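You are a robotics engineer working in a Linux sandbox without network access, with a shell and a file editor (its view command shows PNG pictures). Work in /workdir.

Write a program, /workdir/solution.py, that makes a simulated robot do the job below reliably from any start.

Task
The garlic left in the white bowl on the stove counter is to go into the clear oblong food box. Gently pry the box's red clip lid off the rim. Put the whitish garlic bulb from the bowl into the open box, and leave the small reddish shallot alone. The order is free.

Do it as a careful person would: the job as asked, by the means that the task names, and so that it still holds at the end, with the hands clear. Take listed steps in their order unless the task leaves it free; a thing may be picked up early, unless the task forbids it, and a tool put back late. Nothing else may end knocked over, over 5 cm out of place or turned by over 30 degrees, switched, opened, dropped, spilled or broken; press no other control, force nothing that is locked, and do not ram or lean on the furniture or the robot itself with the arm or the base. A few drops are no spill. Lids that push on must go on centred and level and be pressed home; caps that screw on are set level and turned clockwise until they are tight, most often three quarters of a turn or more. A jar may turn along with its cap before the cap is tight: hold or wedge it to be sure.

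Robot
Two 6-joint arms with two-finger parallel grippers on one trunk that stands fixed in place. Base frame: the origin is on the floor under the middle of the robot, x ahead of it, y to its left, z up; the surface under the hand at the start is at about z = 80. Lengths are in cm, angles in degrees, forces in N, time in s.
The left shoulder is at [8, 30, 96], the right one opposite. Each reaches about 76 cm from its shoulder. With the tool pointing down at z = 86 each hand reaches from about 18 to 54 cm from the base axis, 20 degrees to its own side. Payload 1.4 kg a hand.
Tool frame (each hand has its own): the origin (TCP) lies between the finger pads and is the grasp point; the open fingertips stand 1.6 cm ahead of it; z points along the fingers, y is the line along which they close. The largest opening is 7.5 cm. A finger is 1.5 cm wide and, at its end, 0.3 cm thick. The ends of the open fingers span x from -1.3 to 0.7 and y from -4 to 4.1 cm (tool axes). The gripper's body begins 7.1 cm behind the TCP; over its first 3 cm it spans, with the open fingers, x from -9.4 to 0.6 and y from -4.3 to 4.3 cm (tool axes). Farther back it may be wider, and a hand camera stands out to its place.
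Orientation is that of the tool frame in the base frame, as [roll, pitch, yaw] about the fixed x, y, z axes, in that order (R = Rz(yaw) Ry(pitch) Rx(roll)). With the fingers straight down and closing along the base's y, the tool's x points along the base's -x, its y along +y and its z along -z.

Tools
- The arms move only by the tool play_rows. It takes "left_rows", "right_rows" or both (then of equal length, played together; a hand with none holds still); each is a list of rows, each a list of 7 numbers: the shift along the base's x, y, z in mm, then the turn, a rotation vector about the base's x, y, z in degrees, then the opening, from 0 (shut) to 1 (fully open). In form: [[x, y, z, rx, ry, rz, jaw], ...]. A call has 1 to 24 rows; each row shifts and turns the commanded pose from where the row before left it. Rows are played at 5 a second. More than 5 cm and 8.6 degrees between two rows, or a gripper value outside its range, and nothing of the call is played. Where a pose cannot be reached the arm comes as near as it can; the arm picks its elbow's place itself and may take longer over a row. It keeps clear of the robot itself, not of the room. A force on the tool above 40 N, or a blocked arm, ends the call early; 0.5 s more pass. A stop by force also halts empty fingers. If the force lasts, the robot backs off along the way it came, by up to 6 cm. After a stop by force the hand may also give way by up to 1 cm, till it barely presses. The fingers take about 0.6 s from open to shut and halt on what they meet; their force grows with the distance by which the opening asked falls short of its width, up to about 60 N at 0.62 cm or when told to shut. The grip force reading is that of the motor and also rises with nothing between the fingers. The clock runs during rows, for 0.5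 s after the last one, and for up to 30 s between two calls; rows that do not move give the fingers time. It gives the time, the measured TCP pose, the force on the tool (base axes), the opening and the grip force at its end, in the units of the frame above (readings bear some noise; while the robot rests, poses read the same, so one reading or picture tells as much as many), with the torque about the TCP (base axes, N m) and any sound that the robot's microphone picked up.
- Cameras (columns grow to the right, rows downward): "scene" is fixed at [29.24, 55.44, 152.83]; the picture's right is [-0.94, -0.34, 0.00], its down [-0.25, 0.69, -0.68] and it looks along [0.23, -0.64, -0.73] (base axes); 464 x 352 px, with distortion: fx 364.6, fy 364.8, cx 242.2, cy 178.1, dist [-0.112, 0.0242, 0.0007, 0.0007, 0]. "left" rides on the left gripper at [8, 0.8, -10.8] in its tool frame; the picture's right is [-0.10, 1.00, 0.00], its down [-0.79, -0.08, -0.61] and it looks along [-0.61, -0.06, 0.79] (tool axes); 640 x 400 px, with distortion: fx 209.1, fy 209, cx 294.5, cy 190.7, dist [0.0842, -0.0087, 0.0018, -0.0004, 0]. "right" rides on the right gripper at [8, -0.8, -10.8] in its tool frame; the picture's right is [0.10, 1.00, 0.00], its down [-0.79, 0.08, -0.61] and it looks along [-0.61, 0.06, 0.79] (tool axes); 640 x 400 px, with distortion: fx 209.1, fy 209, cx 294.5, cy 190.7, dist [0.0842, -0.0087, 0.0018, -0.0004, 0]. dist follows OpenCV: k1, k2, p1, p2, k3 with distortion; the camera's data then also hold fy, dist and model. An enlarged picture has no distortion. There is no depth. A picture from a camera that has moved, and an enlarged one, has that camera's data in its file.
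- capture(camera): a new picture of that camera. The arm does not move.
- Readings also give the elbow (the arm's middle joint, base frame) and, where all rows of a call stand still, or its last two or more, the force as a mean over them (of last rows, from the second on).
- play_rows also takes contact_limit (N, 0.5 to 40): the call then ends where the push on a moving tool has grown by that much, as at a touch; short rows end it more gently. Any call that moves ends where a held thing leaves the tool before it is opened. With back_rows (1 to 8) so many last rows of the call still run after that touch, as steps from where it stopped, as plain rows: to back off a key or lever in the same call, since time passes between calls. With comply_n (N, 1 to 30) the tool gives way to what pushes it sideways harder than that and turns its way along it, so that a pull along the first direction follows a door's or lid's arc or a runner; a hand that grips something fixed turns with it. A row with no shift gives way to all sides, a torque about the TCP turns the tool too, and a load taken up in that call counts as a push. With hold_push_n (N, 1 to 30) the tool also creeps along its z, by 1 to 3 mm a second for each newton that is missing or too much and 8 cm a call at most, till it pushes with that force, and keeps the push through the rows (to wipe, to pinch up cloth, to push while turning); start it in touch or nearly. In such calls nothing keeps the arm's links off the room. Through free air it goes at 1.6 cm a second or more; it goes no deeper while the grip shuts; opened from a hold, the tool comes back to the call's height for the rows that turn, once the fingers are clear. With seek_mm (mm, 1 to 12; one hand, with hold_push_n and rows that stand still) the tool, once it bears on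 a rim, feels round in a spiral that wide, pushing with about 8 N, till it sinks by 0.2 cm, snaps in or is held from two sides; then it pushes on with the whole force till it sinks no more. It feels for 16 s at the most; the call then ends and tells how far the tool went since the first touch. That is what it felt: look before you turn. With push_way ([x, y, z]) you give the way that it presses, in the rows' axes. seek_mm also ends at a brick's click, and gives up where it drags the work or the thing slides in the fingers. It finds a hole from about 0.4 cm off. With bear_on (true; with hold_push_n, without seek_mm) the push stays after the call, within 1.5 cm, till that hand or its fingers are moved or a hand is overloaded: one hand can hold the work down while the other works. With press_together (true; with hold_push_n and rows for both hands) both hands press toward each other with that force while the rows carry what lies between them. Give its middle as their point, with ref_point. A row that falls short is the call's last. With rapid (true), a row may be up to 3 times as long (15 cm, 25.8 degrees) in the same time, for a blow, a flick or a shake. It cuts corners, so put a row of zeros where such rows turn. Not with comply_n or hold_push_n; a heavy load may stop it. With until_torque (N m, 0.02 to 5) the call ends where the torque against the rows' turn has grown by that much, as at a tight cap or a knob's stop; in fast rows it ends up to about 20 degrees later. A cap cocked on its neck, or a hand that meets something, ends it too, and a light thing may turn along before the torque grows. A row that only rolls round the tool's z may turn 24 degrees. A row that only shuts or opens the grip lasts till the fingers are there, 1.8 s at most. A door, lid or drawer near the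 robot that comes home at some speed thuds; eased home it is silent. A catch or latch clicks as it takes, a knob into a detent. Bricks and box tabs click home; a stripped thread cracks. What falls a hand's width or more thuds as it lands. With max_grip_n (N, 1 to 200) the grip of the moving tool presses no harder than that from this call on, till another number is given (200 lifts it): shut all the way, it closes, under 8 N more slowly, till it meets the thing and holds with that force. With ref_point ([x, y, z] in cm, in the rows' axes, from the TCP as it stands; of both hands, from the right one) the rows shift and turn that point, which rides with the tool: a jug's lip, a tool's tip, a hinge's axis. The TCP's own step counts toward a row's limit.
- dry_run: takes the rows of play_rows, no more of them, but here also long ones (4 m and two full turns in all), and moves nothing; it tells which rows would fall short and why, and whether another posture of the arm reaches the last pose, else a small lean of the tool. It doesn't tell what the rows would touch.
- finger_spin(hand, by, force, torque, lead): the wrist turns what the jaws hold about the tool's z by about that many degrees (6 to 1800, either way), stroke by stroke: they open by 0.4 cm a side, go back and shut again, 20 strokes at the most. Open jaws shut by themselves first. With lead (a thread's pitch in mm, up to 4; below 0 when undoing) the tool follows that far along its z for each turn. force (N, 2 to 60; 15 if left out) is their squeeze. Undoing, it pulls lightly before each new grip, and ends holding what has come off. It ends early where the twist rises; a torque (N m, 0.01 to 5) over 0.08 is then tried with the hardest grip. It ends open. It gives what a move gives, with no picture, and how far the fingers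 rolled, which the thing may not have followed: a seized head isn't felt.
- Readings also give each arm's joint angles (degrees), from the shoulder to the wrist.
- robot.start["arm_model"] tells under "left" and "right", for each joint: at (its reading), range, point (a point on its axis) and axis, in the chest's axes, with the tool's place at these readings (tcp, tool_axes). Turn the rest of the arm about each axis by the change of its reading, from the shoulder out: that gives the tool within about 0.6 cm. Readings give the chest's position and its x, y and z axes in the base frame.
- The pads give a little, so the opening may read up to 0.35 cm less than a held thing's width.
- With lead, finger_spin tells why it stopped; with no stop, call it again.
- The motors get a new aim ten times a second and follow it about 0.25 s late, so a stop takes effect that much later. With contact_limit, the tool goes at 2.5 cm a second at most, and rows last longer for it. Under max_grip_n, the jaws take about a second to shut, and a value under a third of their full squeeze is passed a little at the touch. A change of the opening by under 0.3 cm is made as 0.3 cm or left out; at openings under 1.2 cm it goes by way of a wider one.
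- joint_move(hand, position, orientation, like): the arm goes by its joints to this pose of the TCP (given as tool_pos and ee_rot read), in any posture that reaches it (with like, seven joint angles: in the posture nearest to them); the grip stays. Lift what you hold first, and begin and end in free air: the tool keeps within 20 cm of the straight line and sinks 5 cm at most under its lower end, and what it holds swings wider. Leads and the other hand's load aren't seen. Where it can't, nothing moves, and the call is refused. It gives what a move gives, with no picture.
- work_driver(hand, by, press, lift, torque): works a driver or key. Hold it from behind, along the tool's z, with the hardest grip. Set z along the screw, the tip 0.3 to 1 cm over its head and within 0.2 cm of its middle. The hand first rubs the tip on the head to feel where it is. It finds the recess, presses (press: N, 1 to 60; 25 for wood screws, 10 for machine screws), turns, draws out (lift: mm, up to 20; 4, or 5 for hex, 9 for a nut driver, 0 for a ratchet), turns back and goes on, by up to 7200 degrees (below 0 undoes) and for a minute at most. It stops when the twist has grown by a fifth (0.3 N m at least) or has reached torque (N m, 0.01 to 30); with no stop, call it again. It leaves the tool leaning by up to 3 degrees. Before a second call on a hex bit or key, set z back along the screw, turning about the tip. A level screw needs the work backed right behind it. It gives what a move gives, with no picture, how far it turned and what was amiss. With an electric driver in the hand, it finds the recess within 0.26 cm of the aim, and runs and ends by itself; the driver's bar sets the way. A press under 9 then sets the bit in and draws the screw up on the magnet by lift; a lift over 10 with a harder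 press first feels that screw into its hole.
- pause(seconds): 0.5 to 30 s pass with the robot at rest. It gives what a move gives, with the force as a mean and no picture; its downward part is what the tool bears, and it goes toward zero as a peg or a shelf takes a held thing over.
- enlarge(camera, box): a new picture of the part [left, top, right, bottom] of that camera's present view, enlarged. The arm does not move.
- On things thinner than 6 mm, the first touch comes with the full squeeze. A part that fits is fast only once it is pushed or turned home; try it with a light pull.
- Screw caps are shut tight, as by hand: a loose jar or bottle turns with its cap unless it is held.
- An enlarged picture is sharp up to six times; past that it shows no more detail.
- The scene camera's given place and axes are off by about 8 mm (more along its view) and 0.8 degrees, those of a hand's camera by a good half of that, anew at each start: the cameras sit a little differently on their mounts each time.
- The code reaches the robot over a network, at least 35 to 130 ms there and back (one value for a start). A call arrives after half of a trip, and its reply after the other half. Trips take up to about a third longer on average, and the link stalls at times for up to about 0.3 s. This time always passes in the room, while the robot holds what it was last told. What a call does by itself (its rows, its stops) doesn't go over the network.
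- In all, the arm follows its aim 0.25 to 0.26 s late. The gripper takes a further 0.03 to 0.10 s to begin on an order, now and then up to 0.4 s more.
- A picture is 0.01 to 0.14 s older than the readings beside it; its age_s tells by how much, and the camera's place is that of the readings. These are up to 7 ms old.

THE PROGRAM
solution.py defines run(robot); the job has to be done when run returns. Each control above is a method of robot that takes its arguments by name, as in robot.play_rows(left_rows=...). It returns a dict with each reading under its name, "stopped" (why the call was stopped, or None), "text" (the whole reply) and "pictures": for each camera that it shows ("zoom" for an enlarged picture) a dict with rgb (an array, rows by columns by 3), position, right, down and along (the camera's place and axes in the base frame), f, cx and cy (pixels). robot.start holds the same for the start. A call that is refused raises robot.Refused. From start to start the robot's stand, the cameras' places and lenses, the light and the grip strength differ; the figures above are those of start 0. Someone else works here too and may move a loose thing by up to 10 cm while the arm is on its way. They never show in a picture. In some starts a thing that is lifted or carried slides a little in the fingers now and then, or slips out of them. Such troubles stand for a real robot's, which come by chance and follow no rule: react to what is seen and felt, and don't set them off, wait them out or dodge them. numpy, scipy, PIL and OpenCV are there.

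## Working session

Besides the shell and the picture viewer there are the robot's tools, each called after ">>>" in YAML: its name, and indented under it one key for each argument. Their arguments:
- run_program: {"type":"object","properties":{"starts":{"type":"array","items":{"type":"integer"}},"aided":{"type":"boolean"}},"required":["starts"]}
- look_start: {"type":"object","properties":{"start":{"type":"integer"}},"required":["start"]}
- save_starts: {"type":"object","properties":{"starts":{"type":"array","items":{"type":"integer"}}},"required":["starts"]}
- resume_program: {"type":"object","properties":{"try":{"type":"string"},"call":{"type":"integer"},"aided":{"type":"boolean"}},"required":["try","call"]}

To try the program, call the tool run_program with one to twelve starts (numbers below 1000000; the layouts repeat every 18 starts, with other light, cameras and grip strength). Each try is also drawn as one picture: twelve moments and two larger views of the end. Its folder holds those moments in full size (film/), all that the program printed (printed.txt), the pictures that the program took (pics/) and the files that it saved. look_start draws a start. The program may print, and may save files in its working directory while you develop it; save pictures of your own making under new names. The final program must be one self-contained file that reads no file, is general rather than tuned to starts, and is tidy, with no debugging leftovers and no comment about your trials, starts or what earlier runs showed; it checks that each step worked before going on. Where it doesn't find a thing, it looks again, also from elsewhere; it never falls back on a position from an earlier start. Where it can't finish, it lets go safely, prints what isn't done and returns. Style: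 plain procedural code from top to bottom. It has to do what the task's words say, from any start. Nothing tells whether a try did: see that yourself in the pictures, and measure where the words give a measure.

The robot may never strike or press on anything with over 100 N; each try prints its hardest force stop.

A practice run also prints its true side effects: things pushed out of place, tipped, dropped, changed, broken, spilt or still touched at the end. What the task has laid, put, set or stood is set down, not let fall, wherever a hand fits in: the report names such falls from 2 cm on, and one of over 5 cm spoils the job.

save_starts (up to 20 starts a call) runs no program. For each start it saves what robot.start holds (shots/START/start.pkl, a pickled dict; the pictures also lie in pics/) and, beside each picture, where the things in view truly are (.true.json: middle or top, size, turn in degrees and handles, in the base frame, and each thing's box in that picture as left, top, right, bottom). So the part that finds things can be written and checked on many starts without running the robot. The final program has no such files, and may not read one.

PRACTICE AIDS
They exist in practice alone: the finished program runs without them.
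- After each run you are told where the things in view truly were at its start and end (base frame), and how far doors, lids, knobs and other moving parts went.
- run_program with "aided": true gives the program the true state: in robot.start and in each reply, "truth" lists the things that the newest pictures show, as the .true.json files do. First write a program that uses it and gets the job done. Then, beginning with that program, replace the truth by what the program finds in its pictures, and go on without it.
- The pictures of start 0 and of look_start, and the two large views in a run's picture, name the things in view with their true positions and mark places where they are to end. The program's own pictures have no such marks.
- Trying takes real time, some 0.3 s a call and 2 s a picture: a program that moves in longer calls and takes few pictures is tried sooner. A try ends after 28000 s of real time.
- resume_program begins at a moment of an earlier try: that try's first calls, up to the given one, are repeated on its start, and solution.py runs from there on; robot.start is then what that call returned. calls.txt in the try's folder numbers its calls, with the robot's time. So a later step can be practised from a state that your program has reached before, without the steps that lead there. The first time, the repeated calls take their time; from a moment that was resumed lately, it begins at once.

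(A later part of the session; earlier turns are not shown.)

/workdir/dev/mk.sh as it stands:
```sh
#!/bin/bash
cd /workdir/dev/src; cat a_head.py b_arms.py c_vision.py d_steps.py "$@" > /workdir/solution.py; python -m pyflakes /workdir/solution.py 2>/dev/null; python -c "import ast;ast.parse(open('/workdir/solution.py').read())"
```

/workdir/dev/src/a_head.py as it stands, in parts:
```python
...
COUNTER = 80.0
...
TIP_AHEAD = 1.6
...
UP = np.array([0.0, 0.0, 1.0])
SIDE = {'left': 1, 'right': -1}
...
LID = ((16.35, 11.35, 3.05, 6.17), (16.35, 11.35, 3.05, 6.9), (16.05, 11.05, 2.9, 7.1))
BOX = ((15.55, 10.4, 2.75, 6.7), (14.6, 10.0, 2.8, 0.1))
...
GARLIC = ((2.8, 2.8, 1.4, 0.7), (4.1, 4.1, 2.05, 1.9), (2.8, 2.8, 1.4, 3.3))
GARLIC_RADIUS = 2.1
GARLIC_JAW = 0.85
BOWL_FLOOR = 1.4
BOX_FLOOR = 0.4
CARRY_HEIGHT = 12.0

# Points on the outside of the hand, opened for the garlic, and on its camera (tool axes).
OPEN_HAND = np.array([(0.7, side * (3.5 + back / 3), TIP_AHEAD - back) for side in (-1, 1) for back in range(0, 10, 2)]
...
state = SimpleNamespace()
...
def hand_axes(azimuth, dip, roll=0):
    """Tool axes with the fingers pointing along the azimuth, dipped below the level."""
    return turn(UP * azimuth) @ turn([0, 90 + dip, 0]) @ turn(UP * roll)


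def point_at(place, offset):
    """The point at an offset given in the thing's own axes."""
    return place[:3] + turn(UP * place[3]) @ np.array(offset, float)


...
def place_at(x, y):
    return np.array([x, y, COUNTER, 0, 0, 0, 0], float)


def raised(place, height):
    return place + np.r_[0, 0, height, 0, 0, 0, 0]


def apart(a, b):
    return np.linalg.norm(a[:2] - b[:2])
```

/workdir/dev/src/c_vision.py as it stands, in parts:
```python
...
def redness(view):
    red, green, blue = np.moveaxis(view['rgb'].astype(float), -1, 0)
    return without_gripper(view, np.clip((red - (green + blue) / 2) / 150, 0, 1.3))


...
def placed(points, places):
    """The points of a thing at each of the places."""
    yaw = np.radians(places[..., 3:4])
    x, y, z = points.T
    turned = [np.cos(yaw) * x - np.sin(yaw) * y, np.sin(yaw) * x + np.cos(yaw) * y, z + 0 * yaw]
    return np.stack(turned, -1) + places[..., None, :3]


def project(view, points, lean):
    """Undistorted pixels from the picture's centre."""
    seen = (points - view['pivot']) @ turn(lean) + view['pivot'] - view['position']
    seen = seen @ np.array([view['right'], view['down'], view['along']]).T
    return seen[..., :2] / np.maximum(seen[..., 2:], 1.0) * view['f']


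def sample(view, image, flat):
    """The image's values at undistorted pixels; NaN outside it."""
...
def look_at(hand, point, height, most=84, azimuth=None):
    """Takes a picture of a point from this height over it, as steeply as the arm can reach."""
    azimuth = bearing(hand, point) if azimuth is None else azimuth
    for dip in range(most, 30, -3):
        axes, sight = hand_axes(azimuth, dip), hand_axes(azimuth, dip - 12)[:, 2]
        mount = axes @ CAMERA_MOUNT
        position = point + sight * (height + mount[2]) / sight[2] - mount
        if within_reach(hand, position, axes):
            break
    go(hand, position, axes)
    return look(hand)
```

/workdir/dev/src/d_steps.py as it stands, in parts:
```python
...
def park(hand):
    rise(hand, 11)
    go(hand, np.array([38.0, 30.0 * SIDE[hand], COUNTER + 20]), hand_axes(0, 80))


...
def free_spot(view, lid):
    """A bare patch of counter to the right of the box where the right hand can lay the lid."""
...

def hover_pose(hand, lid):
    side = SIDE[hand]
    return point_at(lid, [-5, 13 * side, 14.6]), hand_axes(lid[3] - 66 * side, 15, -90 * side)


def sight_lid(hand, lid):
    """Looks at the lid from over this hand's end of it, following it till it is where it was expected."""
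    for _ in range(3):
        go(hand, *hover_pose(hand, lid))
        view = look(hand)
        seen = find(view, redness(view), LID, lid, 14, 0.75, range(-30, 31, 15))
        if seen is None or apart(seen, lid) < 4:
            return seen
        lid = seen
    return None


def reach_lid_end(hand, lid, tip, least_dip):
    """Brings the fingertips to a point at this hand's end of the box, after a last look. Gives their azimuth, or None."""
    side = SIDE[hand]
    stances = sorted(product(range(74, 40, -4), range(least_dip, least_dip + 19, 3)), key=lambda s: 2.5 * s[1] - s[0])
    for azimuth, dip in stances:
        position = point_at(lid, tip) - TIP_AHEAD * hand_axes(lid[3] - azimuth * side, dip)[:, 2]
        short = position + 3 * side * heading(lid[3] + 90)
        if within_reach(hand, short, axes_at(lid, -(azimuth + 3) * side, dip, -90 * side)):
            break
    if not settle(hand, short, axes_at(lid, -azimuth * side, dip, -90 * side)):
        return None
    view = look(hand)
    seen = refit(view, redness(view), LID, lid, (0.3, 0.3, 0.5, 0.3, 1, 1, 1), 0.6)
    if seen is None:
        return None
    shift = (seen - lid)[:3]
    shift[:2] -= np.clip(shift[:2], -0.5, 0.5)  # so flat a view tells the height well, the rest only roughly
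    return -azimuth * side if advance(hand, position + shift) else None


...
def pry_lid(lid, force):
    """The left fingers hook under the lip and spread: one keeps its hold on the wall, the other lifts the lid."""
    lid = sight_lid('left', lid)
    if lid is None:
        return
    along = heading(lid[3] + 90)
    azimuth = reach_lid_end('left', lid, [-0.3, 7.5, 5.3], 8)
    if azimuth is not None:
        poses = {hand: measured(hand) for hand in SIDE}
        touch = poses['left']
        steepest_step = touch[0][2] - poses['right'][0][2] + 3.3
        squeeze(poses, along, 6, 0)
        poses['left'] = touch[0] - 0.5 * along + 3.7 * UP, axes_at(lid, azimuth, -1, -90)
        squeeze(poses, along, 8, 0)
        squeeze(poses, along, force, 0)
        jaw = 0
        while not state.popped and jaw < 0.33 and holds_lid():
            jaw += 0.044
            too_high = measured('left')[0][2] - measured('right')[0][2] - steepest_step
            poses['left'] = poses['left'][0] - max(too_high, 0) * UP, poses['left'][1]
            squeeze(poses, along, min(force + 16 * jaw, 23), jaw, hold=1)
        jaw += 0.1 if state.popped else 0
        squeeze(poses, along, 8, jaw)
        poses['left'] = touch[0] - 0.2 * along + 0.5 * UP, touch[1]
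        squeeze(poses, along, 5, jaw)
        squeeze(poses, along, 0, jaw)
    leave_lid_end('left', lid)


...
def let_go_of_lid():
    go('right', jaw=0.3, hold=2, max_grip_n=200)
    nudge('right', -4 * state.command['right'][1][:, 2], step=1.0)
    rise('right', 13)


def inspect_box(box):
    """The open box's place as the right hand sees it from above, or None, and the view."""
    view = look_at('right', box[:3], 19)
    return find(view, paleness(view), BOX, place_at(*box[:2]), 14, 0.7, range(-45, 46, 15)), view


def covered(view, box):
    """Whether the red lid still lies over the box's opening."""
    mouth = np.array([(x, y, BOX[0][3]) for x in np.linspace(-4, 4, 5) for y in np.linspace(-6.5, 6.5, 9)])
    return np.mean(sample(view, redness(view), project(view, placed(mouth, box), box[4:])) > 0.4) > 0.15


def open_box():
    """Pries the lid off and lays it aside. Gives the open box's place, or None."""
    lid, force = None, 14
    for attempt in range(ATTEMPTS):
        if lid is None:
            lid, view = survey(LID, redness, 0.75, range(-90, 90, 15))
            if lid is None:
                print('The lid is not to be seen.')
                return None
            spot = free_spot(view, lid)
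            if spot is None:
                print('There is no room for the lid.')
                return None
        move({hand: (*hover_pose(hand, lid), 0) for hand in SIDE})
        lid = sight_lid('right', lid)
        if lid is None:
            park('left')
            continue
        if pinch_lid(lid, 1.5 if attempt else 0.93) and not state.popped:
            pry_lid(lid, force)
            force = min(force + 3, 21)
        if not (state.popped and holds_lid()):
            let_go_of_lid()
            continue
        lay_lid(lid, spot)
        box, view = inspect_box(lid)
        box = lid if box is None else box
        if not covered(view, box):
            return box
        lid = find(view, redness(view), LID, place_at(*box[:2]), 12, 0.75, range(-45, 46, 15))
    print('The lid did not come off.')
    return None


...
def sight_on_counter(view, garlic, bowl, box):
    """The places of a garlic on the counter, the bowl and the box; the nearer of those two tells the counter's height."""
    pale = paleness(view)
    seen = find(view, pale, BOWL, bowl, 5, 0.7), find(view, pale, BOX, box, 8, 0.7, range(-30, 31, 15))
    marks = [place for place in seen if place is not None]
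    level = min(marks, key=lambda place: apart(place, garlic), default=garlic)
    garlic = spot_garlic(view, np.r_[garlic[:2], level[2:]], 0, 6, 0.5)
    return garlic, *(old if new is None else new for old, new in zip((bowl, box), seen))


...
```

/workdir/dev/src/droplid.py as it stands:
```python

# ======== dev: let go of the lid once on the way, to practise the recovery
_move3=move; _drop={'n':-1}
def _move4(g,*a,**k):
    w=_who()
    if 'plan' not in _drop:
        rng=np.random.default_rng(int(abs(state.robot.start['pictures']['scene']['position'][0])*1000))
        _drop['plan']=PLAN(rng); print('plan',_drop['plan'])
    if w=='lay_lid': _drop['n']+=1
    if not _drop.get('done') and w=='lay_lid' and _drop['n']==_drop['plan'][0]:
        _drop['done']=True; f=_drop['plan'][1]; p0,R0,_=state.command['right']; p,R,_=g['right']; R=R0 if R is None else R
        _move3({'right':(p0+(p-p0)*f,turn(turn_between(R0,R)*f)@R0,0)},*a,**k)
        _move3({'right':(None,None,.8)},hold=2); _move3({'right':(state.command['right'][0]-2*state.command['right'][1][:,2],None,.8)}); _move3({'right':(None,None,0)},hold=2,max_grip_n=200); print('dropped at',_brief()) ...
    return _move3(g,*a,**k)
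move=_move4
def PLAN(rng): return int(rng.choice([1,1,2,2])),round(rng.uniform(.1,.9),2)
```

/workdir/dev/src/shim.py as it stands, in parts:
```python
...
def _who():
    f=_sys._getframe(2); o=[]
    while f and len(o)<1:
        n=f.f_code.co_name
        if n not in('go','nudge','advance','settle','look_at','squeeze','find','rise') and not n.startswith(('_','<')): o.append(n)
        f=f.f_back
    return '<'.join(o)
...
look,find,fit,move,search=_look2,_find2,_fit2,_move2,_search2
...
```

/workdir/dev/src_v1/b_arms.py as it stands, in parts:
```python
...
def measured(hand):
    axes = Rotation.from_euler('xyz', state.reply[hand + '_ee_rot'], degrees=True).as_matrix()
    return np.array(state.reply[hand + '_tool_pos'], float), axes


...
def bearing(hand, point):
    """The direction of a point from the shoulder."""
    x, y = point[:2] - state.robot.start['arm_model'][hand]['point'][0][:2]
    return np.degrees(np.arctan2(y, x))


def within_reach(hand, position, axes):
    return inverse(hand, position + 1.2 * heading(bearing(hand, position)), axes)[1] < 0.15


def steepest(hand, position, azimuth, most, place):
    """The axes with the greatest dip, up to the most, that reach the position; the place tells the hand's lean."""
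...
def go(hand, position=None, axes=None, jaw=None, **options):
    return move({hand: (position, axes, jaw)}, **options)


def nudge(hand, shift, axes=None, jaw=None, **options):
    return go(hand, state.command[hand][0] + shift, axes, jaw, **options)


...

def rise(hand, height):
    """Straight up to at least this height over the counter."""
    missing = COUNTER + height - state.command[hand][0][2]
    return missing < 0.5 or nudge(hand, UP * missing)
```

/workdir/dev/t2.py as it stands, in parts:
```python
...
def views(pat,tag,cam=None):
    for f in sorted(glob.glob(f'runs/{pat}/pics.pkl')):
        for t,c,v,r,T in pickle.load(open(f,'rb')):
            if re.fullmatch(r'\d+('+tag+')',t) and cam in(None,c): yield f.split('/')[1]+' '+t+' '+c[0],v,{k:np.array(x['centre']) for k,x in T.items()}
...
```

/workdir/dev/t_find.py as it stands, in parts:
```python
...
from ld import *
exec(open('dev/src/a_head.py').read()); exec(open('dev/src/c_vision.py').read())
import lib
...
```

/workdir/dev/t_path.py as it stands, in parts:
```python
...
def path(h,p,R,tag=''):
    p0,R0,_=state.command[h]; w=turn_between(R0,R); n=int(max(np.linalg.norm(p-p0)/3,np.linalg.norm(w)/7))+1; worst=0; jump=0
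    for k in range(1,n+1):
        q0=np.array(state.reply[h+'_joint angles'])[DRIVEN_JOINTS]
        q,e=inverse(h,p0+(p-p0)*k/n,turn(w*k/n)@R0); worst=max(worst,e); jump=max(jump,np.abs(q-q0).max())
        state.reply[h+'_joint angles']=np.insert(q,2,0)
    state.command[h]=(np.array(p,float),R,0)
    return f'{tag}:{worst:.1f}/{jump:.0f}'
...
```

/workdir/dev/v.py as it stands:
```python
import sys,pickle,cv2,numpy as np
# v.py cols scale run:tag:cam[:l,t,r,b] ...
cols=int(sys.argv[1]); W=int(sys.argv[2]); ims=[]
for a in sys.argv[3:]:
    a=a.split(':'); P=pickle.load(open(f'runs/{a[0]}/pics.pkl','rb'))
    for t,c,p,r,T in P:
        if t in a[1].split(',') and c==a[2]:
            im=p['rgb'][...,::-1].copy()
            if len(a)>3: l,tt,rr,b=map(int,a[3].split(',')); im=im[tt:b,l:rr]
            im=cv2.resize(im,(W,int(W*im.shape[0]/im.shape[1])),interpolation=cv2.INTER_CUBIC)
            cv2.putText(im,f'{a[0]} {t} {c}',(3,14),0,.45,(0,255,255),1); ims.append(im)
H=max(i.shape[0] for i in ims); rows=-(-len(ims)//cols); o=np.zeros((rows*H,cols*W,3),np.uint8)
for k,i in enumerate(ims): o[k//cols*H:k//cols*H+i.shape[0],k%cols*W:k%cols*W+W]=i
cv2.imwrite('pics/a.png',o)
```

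```bash
cd /workdir && grep -E "^look|find" runs/027_start19/log.txt | tail -10 | cut -c1-140; grep -E "lay_lid|_move4" runs/027_start18/log.txt | sed -E 's/ G\[.*\]//' | cut -c1-150; python dev/v.py 2 640 027_start19:6inspect_box:right:0,0,640,250 027_start18:9inspect_box,12inspect_box,6inspect_box:right:0,0,640,250
```

```text
  find food box None [0.68, 0.51, 0.26, 0.41, 0.42, 0.46, 0.68]
  find food box lid None [0.23, 0.51, 0.51, 0.36, 0.3, 0.5, 0.5]
look 7survey right
  find food box lid None [0.0, 0.69, 0.57, 0.7, 0.69, 0.67, 0.7]
look 8survey left
  find food box lid None [0.0, 0.42, 0.33, 0.42, 0.16, 0.42, 0.45]
look 9survey right
  find food box lid None [0.0, 0.24, 0.0, 0.33, 0.29, 0.0, 0.31]
look 10survey left
  find food box lid [  5.2 -15.3   1.2 -96.5 -19.   -4.5   0.3] [0.0, 0.98]
35.0 lay_lid r[ 51.1 -15.4  88.9] o0.84 F[ 5.9  0.6 -5.4]  B[51.1 -5.9 83.4]y-88.0t0 L[51.2 -5.8 89.6]y-88.0t3 
36.5 lay_lid r[ 50.7 -18.3  94.6] o0.84 F[-0.2  0.8 -2.6]  B[51.1 -5.9 83.4]y-88.0t0 L[51.2 -8.6 93.7]y-89.0t8 
37.7 lay_lid r[ 50.1 -23.9  94.4] o0.84 F[ 4.7 -0.9 -2.6]  B[51.1 -5.9 83.4]y-88.0t0 L[ 51.8 -14.4  93.1]y-96.0t10 
40.1 lay_lid r[ 50.1 -23.7  94.4] o6.01 F[-0.2  0.   0.5]  B[51.1 -5.9 83.4]y-88.0t0 L[ 51.3 -16.9  84.7]y-88.0t30 
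40.8 lay_lid r[ 49.1 -25.4  94.5] o6.01 F[ 4.2 -1.8 -2.7]  B[51.1 -5.9 83.4]y-88.0t0 L[ 51.3 -16.9  84.7]y-88.0t30 
42.4 lay_lid r[ 49.2 -25.4  94.8] o0.0 F[ 2.6 -1.2 -1.1]  B[51.1 -5.9 83.4]y-88.0t0 L[ 51.3 -16.9  84.7]y-88.0t30 
```

View /workdir/pics/a.png

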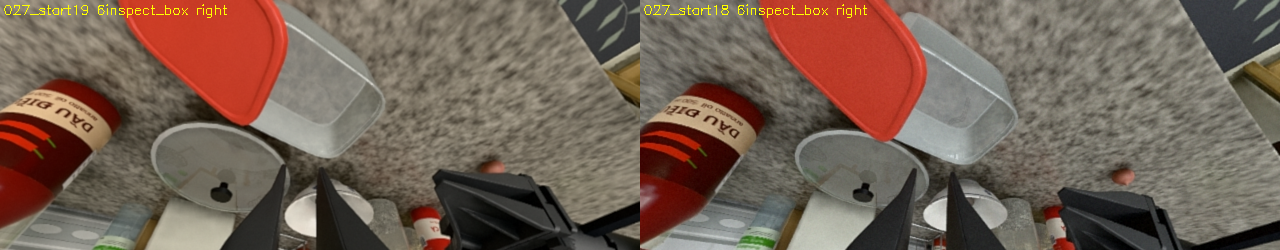

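```bash
cd /workdir && python - <<'E'
def sub(path, old, new):
    s=open(path).read(); assert s.count(old)==1,(path,old,s.count(old)); open(path,'w').write(s.replace(old,new))
def between(path, a, b, new):
    s=open(path).read(); i=s.index(a); j=s.index(b,i); open(path,'w').write(s[:i]+new+s[j:])
D='dev/src/d_steps.py'
between(D,'def covered','def open_box','''def covered(view, box):
    """Whether the red lid still lies over any of the box's mouth."""
    mouth = np.array([(x, y, BOX[0][3]) for x in np.linspace(-4.5, 4.5, 5) for y in np.linspace(-7, 7, 9)])
    return np.sum(sample(view, redness(view), project(view, placed(mouth, box), box[4:])) > 0.4) > 2


def slide_lid_away(view, box):
    """The right fingertips bear on a lid that has slipped and leans on the box, and draw it clear."""
    go('right', jaw=0)
    halfway = raised(box, -3)
    lid = search(view, redness(view), LID, halfway, 15, 1.0, range(-45, 46, 15))[0][0]
    view = look_at('right', lid[:3], 24)
    lid = search(view, redness(view), LID, np.r_[lid[:2], halfway[2:]], 6, 1.0, range(-30, 31, 15))[0][0]
    if apart(lid, box) < 6:
        return
    away = np.r_[lid[:2] - box[:2], 0] / apart(lid, box)
    touch = np.r_[lid[:2], box[2] + TIP_AHEAD + 1] + 3 * away
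    go('right', touch + 8 * UP, steepest('right', touch, bearing('right', touch), 76, box))
    go('right', touch, step=1.0)
    go('right', touch + 8 * away - 1.3 * UP, step=0.8)
    rise('right', 13)


def clear_mouth(box):
    """Sees to it that nothing leans on the box. Gives the box's place, and the lid's if that lies on top again."""
    for _ in range(3):
        seen, view = inspect_box(box)
        box = box if seen is None else seen
        if not covered(view, box):
            break
        lid = find(view, redness(view), LID, place_at(*box[:2]), 8, 0.75, range(-45, 46, 15))
        if lid is not None and apart(lid, box) < 8:
            return box, lid
        slide_lid_away(view, box)
    return box, None


''')
sub(D,'''        box, view = inspect_box(lid)
        box = lid if box is None else box
        if not covered(view, box):
            return box
        lid = find(view, redness(view), LID, place_at(*box[:2]), 12, 0.75, range(-45, 46, 15))
''','''        box, lid = clear_mouth(lid)
        if lid is None:
            return box
''')
import sys; sys.path.insert(0,'dev')
from t2 import *
for n,v,T in views('027_start1[89]','inspect_box'):
    b=place_at(*T['food box'][:2]); P,S=search(v,redness(v),LID,raised(b,-3),15,1.,range(-45,46,15)); print(n,P[0],round(S[0],2),T['food box lid'])
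E
sed -i 's/^def PLAN.*/def PLAN(rng): return (1,round(rng.uniform(.1,.9),2)) if rng.random()<.5 and ALL else (2,round(rng.uniform(.1,.45),2))\nALL=False/' dev/src/droplid.py; dev/mk.sh shim.py droplid.py
```

```text
027_start18 6inspect_box r [ 52.1 -14.9  77.  -30.    0.    0.    0. ] 0.75 [ 51.3 -16.9  84.7]
027_start19 6inspect_box r [ 47.3 -20.   77.  -30.    0.    0.    0. ] 0.64 [ 46.3 -21.7  84.5]
```

>>> run_program:
  starts: [18,19,23]
  aided: true

```text
start 18: the program ran to its end; ended at 180 s after 137 calls; force stops 0; side effects: none; picture: runs/028_start18/film.png
truly, at the start (base frame, cm): food box middle [51.5, -6.0, 83.4], turned -90.0 degrees; garlic bulb middle [68.5, 11.4, 83.5], turned -90.0 degrees; shallot middle [47.5, 30.0, 81.7], turned -90.0 degrees; tomato sauce bottle middle [63.0, 36.2, 91.8], turned -90.0 degrees; food box lid middle [51.5, -6.0, 86.6], turned -90.0 degrees; sugar jar middle [68.0, 25.5, 90.7], turned -90.0 degrees; sugar jar lid middle [68.0, 25.5, 100.5], turned -90.0 degrees; annatto oil bottle middle [71.0, -28.5, 91.8], turned -90.0 degrees; serving bowl middle [68.5, 11.4, 83.6], turned -90.0 degrees; stock powder jar middle [74.0, 40.8, 91.2], turned -90.0 degrees; stock powder jar lid middle [74.0, 40.8, 101.5], turned -90.0 degrees; pan lid middle [71.5, -8.6, 85.6], turned -90.0 degrees; brown plate middle [71.5, -8.6, 81.7], turned -90.0 degrees
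truly, at the end (base frame, cm): food box middle [50.7, -5.9, 83.4], turned -87.0 degrees; garlic bulb middle [49.1, -5.5, 82.5], turned -85.0 degrees; shallot middle [47.5, 30.0, 81.7], turned -90.0 degrees; food box lid middle [51.6, -28.9, 80.5], turned -117.0 degrees; tomato sauce bottle middle [63.0, 36.2, 91.8], turned -90.0 degrees; sugar jar lid middle [68.0, 25.5, 100.5], turned -90.0 degrees; sugar jar middle [68.0, 25.5, 90.7], turned -90.0 degrees; annatto oil bottle middle [71.0, -28.5, 91.8], turned -90.0 degrees; stock powder jar lid middle [74.0, 40.8, 101.5], turned -90.0 degrees; stock powder jar middle [74.0, 40.8, 91.2], turned -90.0 degrees; serving bowl middle [68.4, 11.4, 83.6], turned -90.0 degrees; pan lid middle [71.5, -8.6, 85.6], turned -90.0 degrees; brown plate middle [71.5, -8.6, 81.7], turned -90.0 degrees
plan (2, 0.19)
27 pry_lid pop 1.33
37 lay_lid  STOP stopped in row 5 (right hand): the held thing left the tool; the commanded pose is now the measured one
dropped at B[50.9 -5.9 83.4]y-86.0t0 L[50.6 -7.7 87. ]y-79.0t4 G[68.5 11.4 83.5]
65 inspect_box  STOP ['right hand out of reach, approached as far as the arm can: row 1 (row 1: joint 5 at its end (1 is at t
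67 open_box  STOP ['right hand out of reach, approached as far as the arm can: row 1 (row 1: joint 5 at its end (1 is at t
68 sight_lid  STOP ['right hand out of reach, approached as far as the arm can: row 1 (row 1: joint 5 at its end (1 is at t
109 grip_garlic  STOP stopped in row 7 (left hand): the held thing left the tool; the commanded pose is now the measured one
Done: the lid is off and the garlic lies in the box.
t 179.9 looks 30

start 19: the program ran to its end; ended at 121 s after 90 calls; force stops 0; side effects: none; picture: runs/028_start19/film.png
truly, at the start (base frame, cm): food box middle [46.5, -11.0, 83.4], turned -90.0 degrees; garlic bulb middle [63.5, 6.4, 83.5], turned -90.0 degrees; shallot middle [42.5, 25.0, 81.7], turned -90.0 degrees; tomato sauce bottle middle [58.0, 31.2, 91.8], turned -90.0 degrees; food box lid middle [46.5, -11.0, 86.6], turned -90.0 degrees; sugar jar middle [63.0, 20.5, 90.7], turned -90.0 degrees; annatto oil bottle middle [66.0, -33.5, 91.8], turned -90.0 degrees; sugar jar lid middle [63.0, 20.5, 100.5], turned -90.0 degrees; stock powder jar middle [69.0, 35.8, 91.2], turned -90.0 degrees; pan lid middle [66.5, -13.6, 85.6], turned -90.0 degrees; brown plate middle [66.5, -13.6, 81.7], turned -90.0 degrees; stock powder jar lid middle [69.0, 35.8, 101.5], turned -90.0 degrees; serving bowl middle [63.5, 6.4, 83.6], turned -90.0 degrees; hob right zone button middle [60.0, 64.0, 86.0], slid to -0.0 (shut 0.0, open 0.2); salt jar middle [81.0, -39.3, 89.9], turned -90.0 degrees; salt jar lid middle [81.0, -39.3, 99.0], turned -90.0 degrees
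truly, at the end (base frame, cm): food box middle [46.2, -9.9, 83.4], turned -88.0 degrees; garlic bulb middle [46.6, -9.7, 82.5], turned -80.0 degrees; food box lid middle [46.9, -22.2, 84.3], turned -87.0 degrees; shallot middle [42.5, 25.0, 81.7], turned -90.0 degrees; tomato sauce bottle middle [58.0, 31.2, 91.8], turned -90.0 degrees; sugar jar lid middle [63.0, 20.5, 100.5], turned -90.0 degrees; sugar jar middle [63.0, 20.5, 90.7], turned -90.0 degrees; annatto oil bottle middle [66.0, -33.5, 91.8], turned -90.0 degrees; stock powder jar lid middle [69.0, 35.8, 101.5], turned -90.0 degrees; stock powder jar middle [69.0, 35.8, 91.2], turned -90.0 degrees; pan lid middle [66.5, -13.6, 85.6], turned -90.0 degrees; brown plate middle [66.5, -13.6, 81.7], turned -90.0 degrees; serving bowl middle [63.5, 6.4, 83.6], turned -90.0 degrees; salt jar lid middle [81.0, -39.3, 99.0], turned -90.0 degrees
truly, parts that move: hob right zone button slides from 0 (shut) to 2 (open) mm: -0 at the start, -0 to -0 on the way, -0 at the end
plan (2, 0.17)
27 pry_lid pop 1.36
dropped at B[ 46.2 -10.   83.4]y-88.0t0 L[ 46.8 -21.2  84.7]y-86.0t30 G[63.5  6.4 83.5]
Done: the lid is off and the garlic lies in the box.
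t 121.2 looks 18

start 23: the program ran to its end; ended at 128 s after 91 calls; force stops 0; side effects: none; picture: runs/028_start23/film.png
truly, at the start (base frame, cm): food box middle [51.5, -11.0, 83.4], turned -90.0 degrees; garlic bulb middle [68.5, 6.4, 83.5], turned -90.0 degrees; shallot middle [47.5, 25.0, 81.7], turned -90.0 degrees; food box lid middle [51.5, -11.0, 86.6], turned -90.0 degrees; tomato sauce bottle middle [63.0, 31.2, 91.8], turned -90.0 degrees; sugar jar middle [68.0, 20.5, 90.7], turned -90.0 degrees; annatto oil bottle middle [71.0, -33.5, 91.8], turned -90.0 degrees; sugar jar lid middle [68.0, 20.5, 100.5], turned -90.0 degrees; stock powder jar middle [74.0, 35.8, 91.2], turned -90.0 degrees; pan lid middle [71.5, -13.6, 85.6], turned -90.0 degrees; brown plate middle [71.5, -13.6, 81.7], turned -90.0 degrees; stock powder jar lid middle [74.0, 35.8, 101.5], turned -90.0 degrees; serving bowl middle [68.5, 6.4, 83.6], turned -90.0 degrees; hob right zone button middle [65.0, 64.0, 86.0], slid to -0.0 (shut 0.0, open 0.2)
truly, at the end (base frame, cm): food box middle [50.9, -10.2, 83.4], turned -86.0 degrees; garlic bulb middle [50.8, -10.5, 82.5], turned -74.0 degrees; shallot middle [47.5, 25.0, 81.7], turned -90.0 degrees; food box lid middle [50.7, -22.9, 84.2], turned -90.0 degrees; tomato sauce bottle middle [63.0, 31.2, 91.8], turned -90.0 degrees; sugar jar lid middle [68.0, 20.5, 100.5], turned -90.0 degrees; sugar jar middle [68.0, 20.5, 90.7], turned -90.0 degrees; annatto oil bottle middle [71.0, -33.5, 91.8], turned -90.0 degrees; stock powder jar lid middle [74.0, 35.8, 101.5], turned -90.0 degrees; stock powder jar middle [74.0, 35.8, 91.2], turned -90.0 degrees; pan lid middle [71.5, -13.6, 85.6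], turned -90.0 degrees; brown plate middle [71.5, -13.6, 81.7], turned -90.0 degrees; serving bowl middle [68.5, 6.4, 83.6], turned -90.0 degrees
truly, parts that move: hob right zone button slides from 0 (shut) to 2 (open) mm: -0 at the start, -0 to -0 on the way, -0 at the end
plan (2, 0.11)
28 pry_lid pop 1.27
dropped at B[ 51.1 -10.   83.4]y-85.0t0 L[ 50.6 -22.   84.4]y-90.0t28 G[68.5  6.4 83.5]
Done: the lid is off and the garlic lies in the box.
t 127.6 looks 18
```

```bash
cd /workdir && for r in 19 23; do grep -E "slide_lid" runs/028_start$r/log.txt | grep -v ^look | sed -E 's/ G\[.*\]//; s/ B\[.* L/ L/' | cut -c1-130 | head -12; done; echo; sed -E 's/ G\[.*\]//; s/ B\[.* L/ L/' runs/028_start18/log.txt | awk '/inspect_box/{f=1} f' | grep -vE '^look|let_go' | cut -c1-135 | head -34
```

```text
48.6 slide_lid_away r[ 44.5 -12.   99.7] o0.0 F[-4.7 -2.6 -2.8]  L[ 46.8 -21.2  84.7]y-86.0t30 
49.8 slide_lid_away r[ 44.7 -20.6 100.7] o0.0 F[ 3.4  1.5 -1.3]  L[ 46.8 -21.2  84.7]y-86.0t30 
51.3 slide_lid_away r[ 47.  -23.8  91.9] o0.0 F[2.8 1.5 2.5]  L[ 46.8 -21.2  84.7]y-86.0t30 
53.4 slide_lid_away r[ 46.9 -24.   85.2] o0.0 F[ 1.6  0.5 10.6]  L[ 46.8 -21.2  84.7]y-86.0t30 
56.2 slide_lid_away r[ 46.8 -32.   82.2] o0.0 F[2.3 0.5 1.4]  L[ 46.9 -21.1  84.7]y-87.0t30 
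57.5 slide_lid_away r[ 46.5 -32.1  92.1] o0.0 F[-1.4  0.2 -2.9]  L[ 46.9 -21.1  84.7]y-87.0t30 
61.5 slide_lid_away r[ 44.6 -12.1  99.6] o0.0 F[-2.7 -2.  -1.4]  L[ 46.9 -21.1  84.7]y-87.0t30 
62.9 slide_lid_away r[ 44.6 -20.7 100.9] o0.0 F[-4.6 -0.8 -3.4]  L[ 46.9 -21.1  84.7]y-87.0t30 
64.4 slide_lid_away r[ 46.9 -24.   91.7] o0.0 F[-1.7  1.2  1.8]  L[ 46.9 -21.1  84.7]y-87.0t30 
66.5 slide_lid_away r[ 46.9 -23.9  85.2] o0.0 F[ 2.8  0.9 11. ]  L[ 46.9 -21.1  84.7]y-87.0t30 
69.2 slide_lid_away r[ 46.8 -32.   82.1] o0.0 F[-4.3  0.4  1.4]  L[ 46.9 -21.1  84.6]y-87.0t30 
70.6 slide_lid_away r[ 46.5 -31.9  92. ] o0.0 F[ 2.2  0.2 -1.1]  L[ 46.9 -21.1  84.6]y-87.0t30 
51.5 slide_lid_away r[ 48.6 -12.4  99.5] o0.0 F[-2.8 -1.6 -0.2]  L[ 50.6 -22.   84.4]y-90.0t28 
52.8 slide_lid_away r[ 47.7 -20.  100.8] o0.0 F[10.2  2.7  2.7]  L[ 50.6 -22.   84.4]y-90.0t28 
54.3 slide_lid_away r[ 50.7 -23.9  91.8] o0.0 F[0.2 0.4 1.1]  L[ 50.6 -22.   84.4]y-90.0t28 
56.5 slide_lid_away r[ 50.7 -24.   85.5] o0.0 F[ 4.7  0.7 11.5]  L[ 50.6 -22.   84.4]y-90.0t28 
59.3 slide_lid_away r[ 50.  -31.9  82.2] o0.0 F[1.4 0.8 1.8]  L[ 50.6 -22.   84.4]y-90.0t28 
60.7 slide_lid_away r[ 49.8 -32.   92.1] o0.0 F[ 0.   0.1 -2.1]  L[ 50.6 -22.   84.4]y-90.0t28 
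64.5 slide_lid_away r[ 48.8 -12.5  99.9] o0.0 F[-6.5 -2.3 -3.7]  L[ 50.6 -22.   84.4]y-90.0t28 
65.8 slide_lid_away r[ 47.  -19.6 101. ] o0.0 F[8.3 2.7 4.3]  L[ 50.6 -22.   84.4]y-90.0t28 
67.3 slide_lid_away r[ 50.4 -23.9  91.4] o0.0 F[0.5 1.5 1.7]  L[ 50.6 -22.   84.4]y-90.0t28 
69.5 slide_lid_away r[ 50.8 -24.   85.5] o0.0 F[ 4.4 -0.1 11.5]  L[ 50.6 -22.   84.4]y-90.0t28 
72.3 slide_lid_away r[ 50.1 -31.7  82.2] o0.0 F[-5.2  1.5  1.1]  L[ 50.6 -22.   84.4]y-90.0t28 
73.8 slide_lid_away r[ 49.6 -31.7  92.3] o0.0 F[-6.6  1.2 -3.3]  L[ 50.6 -22.   84.4]y-90.0t28 

43.2 inspect_box r[47.8 -9.  99.2] o2.2 F[-11.5  -5.8  -5.7]  L[50.5 -7.8 87. ]y-78.0t4 
  find food box None [0.41, 0.51, 0.16, 0.44, 0.24, 0.58, 0.48]
  find food box lid [-0.4 -1.1  1.1 12.1 -2.9 -0.3 -0.2] [1.0]
47.0 open_box l[42.6  2.9 95.7] o0.0 F[ 3.9 -0.6 -0.8] r[ 47.9 -22.7  95.9] o0.0 F[-7.3  6.4  0.7]  L[50.5 -7.8 87. ]y-78.0t4 
47.8 sight_lid r[ 47.8 -22.7  95.9] o0.0 F[-3.5  2.9 -0.2]  L[50.5 -7.8 87. ]y-78.0t4 
  find food box lid [-0.  -1.3 -0.3 11.7 -3.5 -0.  -0.2] [1.0]
49.7 pinch_lid r[ 47.8 -22.6  95.9] o3.79 F[0.2 0.6 1.7]  L[50.5 -7.8 87. ]y-78.0t4 
51.2 reach_lid_end r[ 51.6 -20.5  86.6] o3.79 F[-5.5  0.2  4.3]  L[50.5 -7.8 87. ]y-78.0t4 
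52.0 reach_lid_end r[ 51.7 -20.2  86.6] o3.79 F[-3.1  0.9  2.4]  L[50.5 -7.8 87. ]y-78.0t4 
  fit food box lid [ 0.  -1.3 -0.6 11.7 -3.2  0.6  0. ] d [ 0.1 -0.  -0.3] [0.93]
53.4 reach_lid_end r[ 51.1 -17.1  85.9] o3.79 F[ 1.9 -0.1  0.9]  L[50.5 -7.8 87. ]y-78.0t4 
56.0 pinch_lid r[ 51.1 -17.1  86. ] o0.9 F[-1.1 -0.5  1.8]  L[50.6 -7.8 87.2]y-79.0t5 
56.7 lay_lid r[ 51.2 -17.1  86.1] o0.9 F[ 2.9 -1.8 -1.6]  L[50.6 -7.7 87.2]y-79.0t4 
58.3 lay_lid r[ 51.1 -17.   85.9] o6.01 F[ 2.6 -0.7 -3.4]  L[50.6 -7.7 87. ]y-79.0t4 
59.0 lay_lid r[ 50.8 -18.7  85.9] o6.01 F[ 2.1  1.1 -1.5]  L[50.6 -7.7 87. ]y-79.0t4 
60.6 lay_lid r[ 50.8 -18.7  86. ] o0.0 F[ 1.9 -0.1 -2.4]  L[50.6 -7.7 87. ]y-79.0t4 
65.4 inspect_box r[ 49.6 -22.6  92.7] o2.2 F[ 1.  -0.3 -2. ]  L[50.6 -7.7 87. ]y-79.0t4  STOP ['right hand out of reach, approached as 
  find food box None [0.49, 0.39, 0.37, 0.39, 0.0, 0.46, 0.0]
  find food box lid [ 0.7 -1.2 -0.8 11.  -3.5  0.5 -0.2] [0.99]
67.2 open_box l[42.7  2.9 95.3] o0.0 F[-2.4  1.   1.9] r[ 49.6 -22.6  92.7] o0.0 F[ 2.4  0.2 -1.8]  L[50.6 -7.7 87. ]y-79.0t4  STOP ['r
67.9 sight_lid r[ 49.5 -22.6  92.6] o0.0 F[ 3.1  0.5 -3.7]  L[50.6 -7.7 87. ]y-79.0t4  STOP ['right hand out of reach, approached as fa
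  find food box lid [ 0.5 -1.2 -0.8 11.3 -3.4  0.5 -0.2] [0.99]
69.0 pinch_lid r[ 49.4 -22.6  92.4] o3.79 F[ 1.2  1.1 -2.5]  L[50.6 -7.7 87. ]y-79.0t4 
70.3 reach_lid_end r[ 52.2 -20.4  86.8] o3.79 F[-6.2  1.1  4.4]  L[50.6 -7.7 87. ]y-79.0t4 
71.0 reach_lid_end r[ 52.4 -19.9  86. ] o3.79 F[-3.6  0.7  2.4]  L[50.6 -7.7 87. ]y-79.0t4 
  fit food box lid [ 0.8 -0.6 -0.7 11.3 -3.6  0.8  0.5] d [0.3 0.6 0.1] [0.93]
72.5 reach_lid_end r[ 51.7 -16.9  85.1] o3.79 F[ 2.9 -0.8 -4. ]  L[50.6 -7.7 87. ]y-79.0t4 
74.8 pinch_lid r[ 52.  -16.9  86.1] o0.92 F[ 0.3 -0.6  0.9]  L[51.  -8.7 87. ]y-80.0t4 
76.2 lay_lid r[ 51.8 -16.8  88.8] o0.9 F[ 3.8 -1.7 -3.9]  L[50.9 -8.7 89.2]y-80.0t2 
77.7 lay_lid r[ 52.3 -19.8  94.5] o0.9 F[ 0.4  1.2 -2.3]  L[ 51.9 -11.5  93.7]y-81.0t7 
80.1 lay_lid r[ 48.2 -35.3  93.9] o0.9 F[ 3.8 -1.  -2.5]  L[ 52.2 -28.7  92.2]y-114.0t16 
83.2 lay_lid r[ 48.2 -35.6  83.3] o0.91 F[-2.4  1.3  4.9]  L[ 52.3 -28.7  82.3]y-114.0t12 
91.0 inspect_box r[ 47.8 -10.4  99.3] o2.21 F[-11.5  -5.4  -5.6]  L[ 51.6 -28.9  80.5]y-117.0t0 
  find food box [-0.3 -0.8  0.7  4.8 -0.7 -0.8 -0.1] [1.0]
```

```bash
cd /workdir && python - <<'E'
def sub(path, old, new):
    s=open(path).read(); assert s.count(old)==1,(path,old,s.count(old)); open(path,'w').write(s.replace(old,new))
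def between(path, a, b, new):
    s=open(path).read(); i=s.index(a); j=s.index(b,i); open(path,'w').write(s[:i]+new+s[j:])
D='dev/src/d_steps.py'; B='dev/src/b_arms.py'; C='dev/src/c_vision.py'
between(D,'def covered','def open_box','''def covered_share(view, box):
    """How much of the box's mouth the red lid hides."""
    mouth = np.array([(x, y, BOX[0][3]) for x in np.linspace(-4, 4, 5) for y in np.linspace(-6.5, 6.5, 9)])
    return np.mean(sample(view, redness(view), project(view, placed(mouth, box), box[4:])) > 0.4)


''')
sub(D,'''        box, lid = clear_mouth(lid)
        if lid is None:
            return box
''','''        box, view = inspect_box(lid)
        box = lid if box is None else box
        cover = covered_share(view, box)
        if cover < 0.1:
            return box
        lid = find(view, redness(view), LID, place_at(*box[:2]), 8, 0.75, range(-45, 46, 15))
        if lid is None and cover < 0.6:
            print('The lid slipped out of the fingers and leans on the box.')
            return box
''')
between(D,'def hover_pose','def sight_lid','''def hover_pose(hand, lid):
    side = SIDE[hand]
    position = point_at(lid, [-5, 13 * side, 14.6])
    for azimuth in range(66, 30, -6):
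        if within_reach(hand, position, hand_axes(lid[3] - (azimuth + 3) * side, 15, -90 * side)):
            break
    return position, hand_axes(lid[3] - azimuth * side, 15, -90 * side)


''')
sub(D,'''    nudge('right', -4 * state.command['right'][1][:, 2], step=1.0)
    rise('right', 13)
''','''    nudge('right', -4 * state.command['right'][1][:, 2], step=1.0)
    rise('right', 13, hand_axes(52, 20, 90))
''')
sub(B,'''def rise(hand, height):
    """Straight up to at least this height over the counter."""
    missing = COUNTER + height - state.command[hand][0][2]
    return missing < 0.5 or nudge(hand, UP * missing)
''','''def rise(hand, height, axes=None):
    """Straight up to at least this height over the counter."""
    missing = COUNTER + height - state.command[hand][0][2]
    if missing > 0.5:
        nudge(hand, UP * missing, axes)


def travel(hand, position, axes):
    """A move of an empty hand through free air: straight, or by the joints where their limits bar that way."""
    if go(hand, position, axes) or state.reply['stopped'] or np.linalg.norm(position - measured(hand)[0]) < 3:
        return
    orientation = Rotation.from_matrix(axes).as_euler('xyz', degrees=True)
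    try:
        state.reply = state.robot.joint_move(hand=hand, position=position.tolist(), orientation=orientation.tolist(),
                                             like=list(state.reply[hand + '_joint angles']))
    except state.robot.Refused as refusal:
        print('A move was refused:', refusal)
    state.command[hand] = (*measured(hand), state.command[hand][2])
''')
sub(C,'''    go(hand, position, axes)
    return look(hand)''','''    travel(hand, position, axes)
    return look(hand)''')
sub(D,'''    go(hand, np.array([38.0,''','''    travel(hand, np.array([38.0,''')
sub(D,'''        go(hand, *hover_pose(hand, lid))
        view = look(hand)''','''        travel(hand, *hover_pose(hand, lid))
        view = look(hand)''')
sub('dev/src/shim.py',"'find','rise')","'find','rise','travel')")
import sys; sys.path.insert(0,'dev')
from t2 import *
exec(open(D).read())
for n,v,T in views('02[78]*','inspect_box'):
    b=place_at(*T['food box'][:2]); c=covered_share(v,b)
    if c>0: print(n,round(c,2),T['food box lid']-T['food box'])
E
grep -n "out of reach" runs/028_start18/log.txt | head -1 | cut -c150-420; sed -n 60,66p runs/028_start18/calls.txt
```

```text
027_start18 6inspect_box r 0.22 [  0.2 -11.    1.3]
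027_start19 6inspect_box r 0.22 [  0.  -11.7   1.1]
028_start18 6inspect_box r 0.98 [-0.4 -1.9  3.6]
028_start18 9inspect_box r 1.0 [-0.3 -1.8  3.6]
028_start19 6inspect_box r 0.22 [  0.6 -11.2   1.3]
028_start19 8inspect_box r 0.22 [  0.7 -11.2   1.3]
028_start19 10inspect_box r 0.22 [  0.7 -11.2   1.2]
028_start19 17inspect_box r 0.2 [  0.7 -12.3   0.9]
028_start23 6inspect_box r 0.22 [ -0.5 -12.    1. ]
028_start23 8inspect_box r 0.2 [ -0.5 -12.    1. ]
028_start23 10inspect_box r 0.2 [ -0.5 -12.1   1. ]
028_start23 17inspect_box r 0.2 [ -0.2 -12.7   0.8]
hand out of reach, approached as far as the arm can: row 1 (row 1: joint 5 at its end (1 is at the shoulder); short by 0.9 cm and 6.0 degrees)
60 69.0 s play_rows
61 70.3 s play_rows
62 71.0 s play_rows
63 71.1 s capture
64 72.5 s play_rows
65 74.8 s play_rows
66 76.2 s play_rows
```

```bash
cd /workdir && python - <<'E'
def sub(path, old, new):
    s=open(path).read(); assert s.count(old)==1,(path,old,s.count(old)); open(path,'w').write(s.replace(old,new))
D='dev/src/d_steps.py'
sub(D,'''            spot = free_spot(view, lid)
''','''            surveyed, spot = lid, free_spot(view, lid)
''')
sub(D,'''        if lid is None:
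            park('left')
            continue
        if pinch_lid''','''        if lid is None or apart(lid, surveyed) > 5:
            lid = None
            park('left')
            continue
        if pinch_lid''')
sub(D,'''"""Brings the fingertips to a point at this hand's end of the box, after a last look. Gives their azimuth, or None."""''','''"""Brings the fingertips to a point at this hand's end of the box. Gives their azimuth, or None."""''')
sub(D,'''"""The places of a garlic on the counter, the bowl and the box; the nearer of those two tells the counter's height."""''','''"""The places of a garlic on the counter, of the bowl and of the box, the nearer of which tells the height."""''')
sub(D,'''        steepest_step = touch[0][2] - poses['right'][0][2] + 3.3
''','''        most_above = touch[0][2] - poses['right'][0][2] + 3.3  # a box that tilts further slides off the lower finger
''')
sub(D,"- steepest_step","- most_above")
sub(D,'''  # a box that tilts further slides off the lower finger''','''  # keeps the lifted box from tilting far''')
sub('dev/src/a_head.py','''CARRY_HEIGHT = 12.0
''','''CARRY_HEIGHT = 12.0
GARLIC_JAW = 0.85
''')
sub('dev/src/a_head.py','GARLIC_RADIUS = 2.1\nGARLIC_JAW = 0.85\n','GARLIC_RADIUS = 2.1\n')
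E
dev/mk.sh; awk 'length>120{print FILENAME": "FNR": "length}' solution.py; wc solution.py; sed -n '/^def pry_lid/,/^def spot_garlic/p' solution.py
```

```text
  836  4767 36406 solution.py
def pry_lid(lid, force):
    """The left fingers hook under the lip and spread: one keeps its hold on the wall, the other lifts the lid."""
    lid = sight_lid('left', lid)
    if lid is None:
        return
    along = heading(lid[3] + 90)
    azimuth = reach_lid_end('left', lid, [-0.3, 7.5, 5.3], 8)
    if azimuth is not None:
        poses = {hand: measured(hand) for hand in SIDE}
        touch = poses['left']
        most_above = touch[0][2] - poses['right'][0][2] + 3.3  # keeps the lifted box from tilting far
        squeeze(poses, along, 6, 0)
        poses['left'] = touch[0] - 0.5 * along + 3.7 * UP, axes_at(lid, azimuth, -1, -90)
        squeeze(poses, along, 8, 0)
        squeeze(poses, along, force, 0)
        jaw = 0
        while not state.popped and jaw < 0.33 and holds_lid():
            jaw += 0.044
            too_high = measured('left')[0][2] - measured('right')[0][2] - most_above
            poses['left'] = poses['left'][0] - max(too_high, 0) * UP, poses['left'][1]
            squeeze(poses, along, min(force + 16 * jaw, 23), jaw, hold=1)
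        jaw += 0.1 if state.popped else 0
        squeeze(poses, along, 8, jaw)
        poses['left'] = touch[0] - 0.2 * along + 0.5 * UP, touch[1]
        squeeze(poses, along, 5, jaw)
        squeeze(poses, along, 0, jaw)
    leave_lid_end('left', lid)


def lay_lid(lid, spot):
    """Lifts the loose lid clear of the rim and lays it on the spot, far end first."""
    grip, axes = measured('right')
    offset = turn(UP * -lid[3]) @ (grip - lid[:3]) * [1, 1, 0]
    azimuth = np.degrees(np.arctan2(axes[1, 2], axes[0, 2])) - lid[3]
    spot = np.r_[spot[:2], lid[2], spot[3], lid[4:]]
    way = ((state.command['right'][0] + 3.5 * UP, None, 1.0, 30),
           (point_at(lid, offset + [0, -3, 15.5]), axes_at(lid, azimuth - 2, 12, 90), 1.5, 30),
           (point_at(spot, offset + 14.5 * UP), axes_at(spot, azimuth, 20, 90), 2.0, 30),
           (point_at(spot, offset + 1.8 * UP), None, 1.0, 10))
    for position, axes, step, grip_force in way:
        if holds_lid():
            go('right', position, axes, step=step, swing=5.0, max_grip_n=grip_force)
    let_go_of_lid()


def let_go_of_lid():
    go('right', jaw=0.3, hold=2, max_grip_n=200)
    nudge('right', -4 * state.command['right'][1][:, 2], step=1.0)
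    rise('right', 13, hand_axes(52, 20, 90))


def inspect_box(box):
    """The open box's place as the right hand sees it from above, or None, and the view."""
    view = look_at('right', box[:3], 19)
    return find(view, paleness(view), BOX, place_at(*box[:2]), 14, 0.7, range(-45, 46, 15)), view


def covered_share(view, box):
    """How much of the box's mouth the red lid hides."""
    mouth = np.array([(x, y, BOX[0][3]) for x in np.linspace(-4, 4, 5) for y in np.linspace(-6.5, 6.5, 9)])
    return np.mean(sample(view, redness(view), project(view, placed(mouth, box), box[4:])) > 0.4)


def open_box():
    """Pries the lid off and lays it aside. Gives the open box's place, or None."""
    lid, force = None, 14
    for attempt in range(ATTEMPTS):
        if lid is None:
            lid, view = survey(LID, redness, 0.75, range(-90, 90, 15))
            if lid is None:
                print('The lid is not to be seen.')
                return None
            surveyed, spot = lid, free_spot(view, lid)
            if spot is None:
                print('There is no room for the lid.')
                return None
        move({hand: (*hover_pose(hand, lid), 0) for hand in SIDE})
        lid = sight_lid('right', lid)
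        if lid is None or apart(lid, surveyed) > 5:
            lid = None
            park('left')
            continue
        if pinch_lid(lid, 1.5 if attempt else 0.93) and not state.popped:
            pry_lid(lid, force)
            force = min(force + 3, 21)
        if not (state.popped and holds_lid()):
            let_go_of_lid()
            continue
        lay_lid(lid, spot)
        box, view = inspect_box(lid)
        box = lid if box is None else box
        cover = covered_share(view, box)
        if cover < 0.1:
            return box
        lid = find(view, redness(view), LID, place_at(*box[:2]), 8, 0.75, range(-45, 46, 15))
        if lid is None and cover < 0.6:
            print('The lid slipped out of the fingers and leans on the box.')
            return box
    print('The lid did not come off.')
    return None


# ---------------------------------------------------------------- the garlic

def spot_garlic(view, place, floor, radius, least):
```

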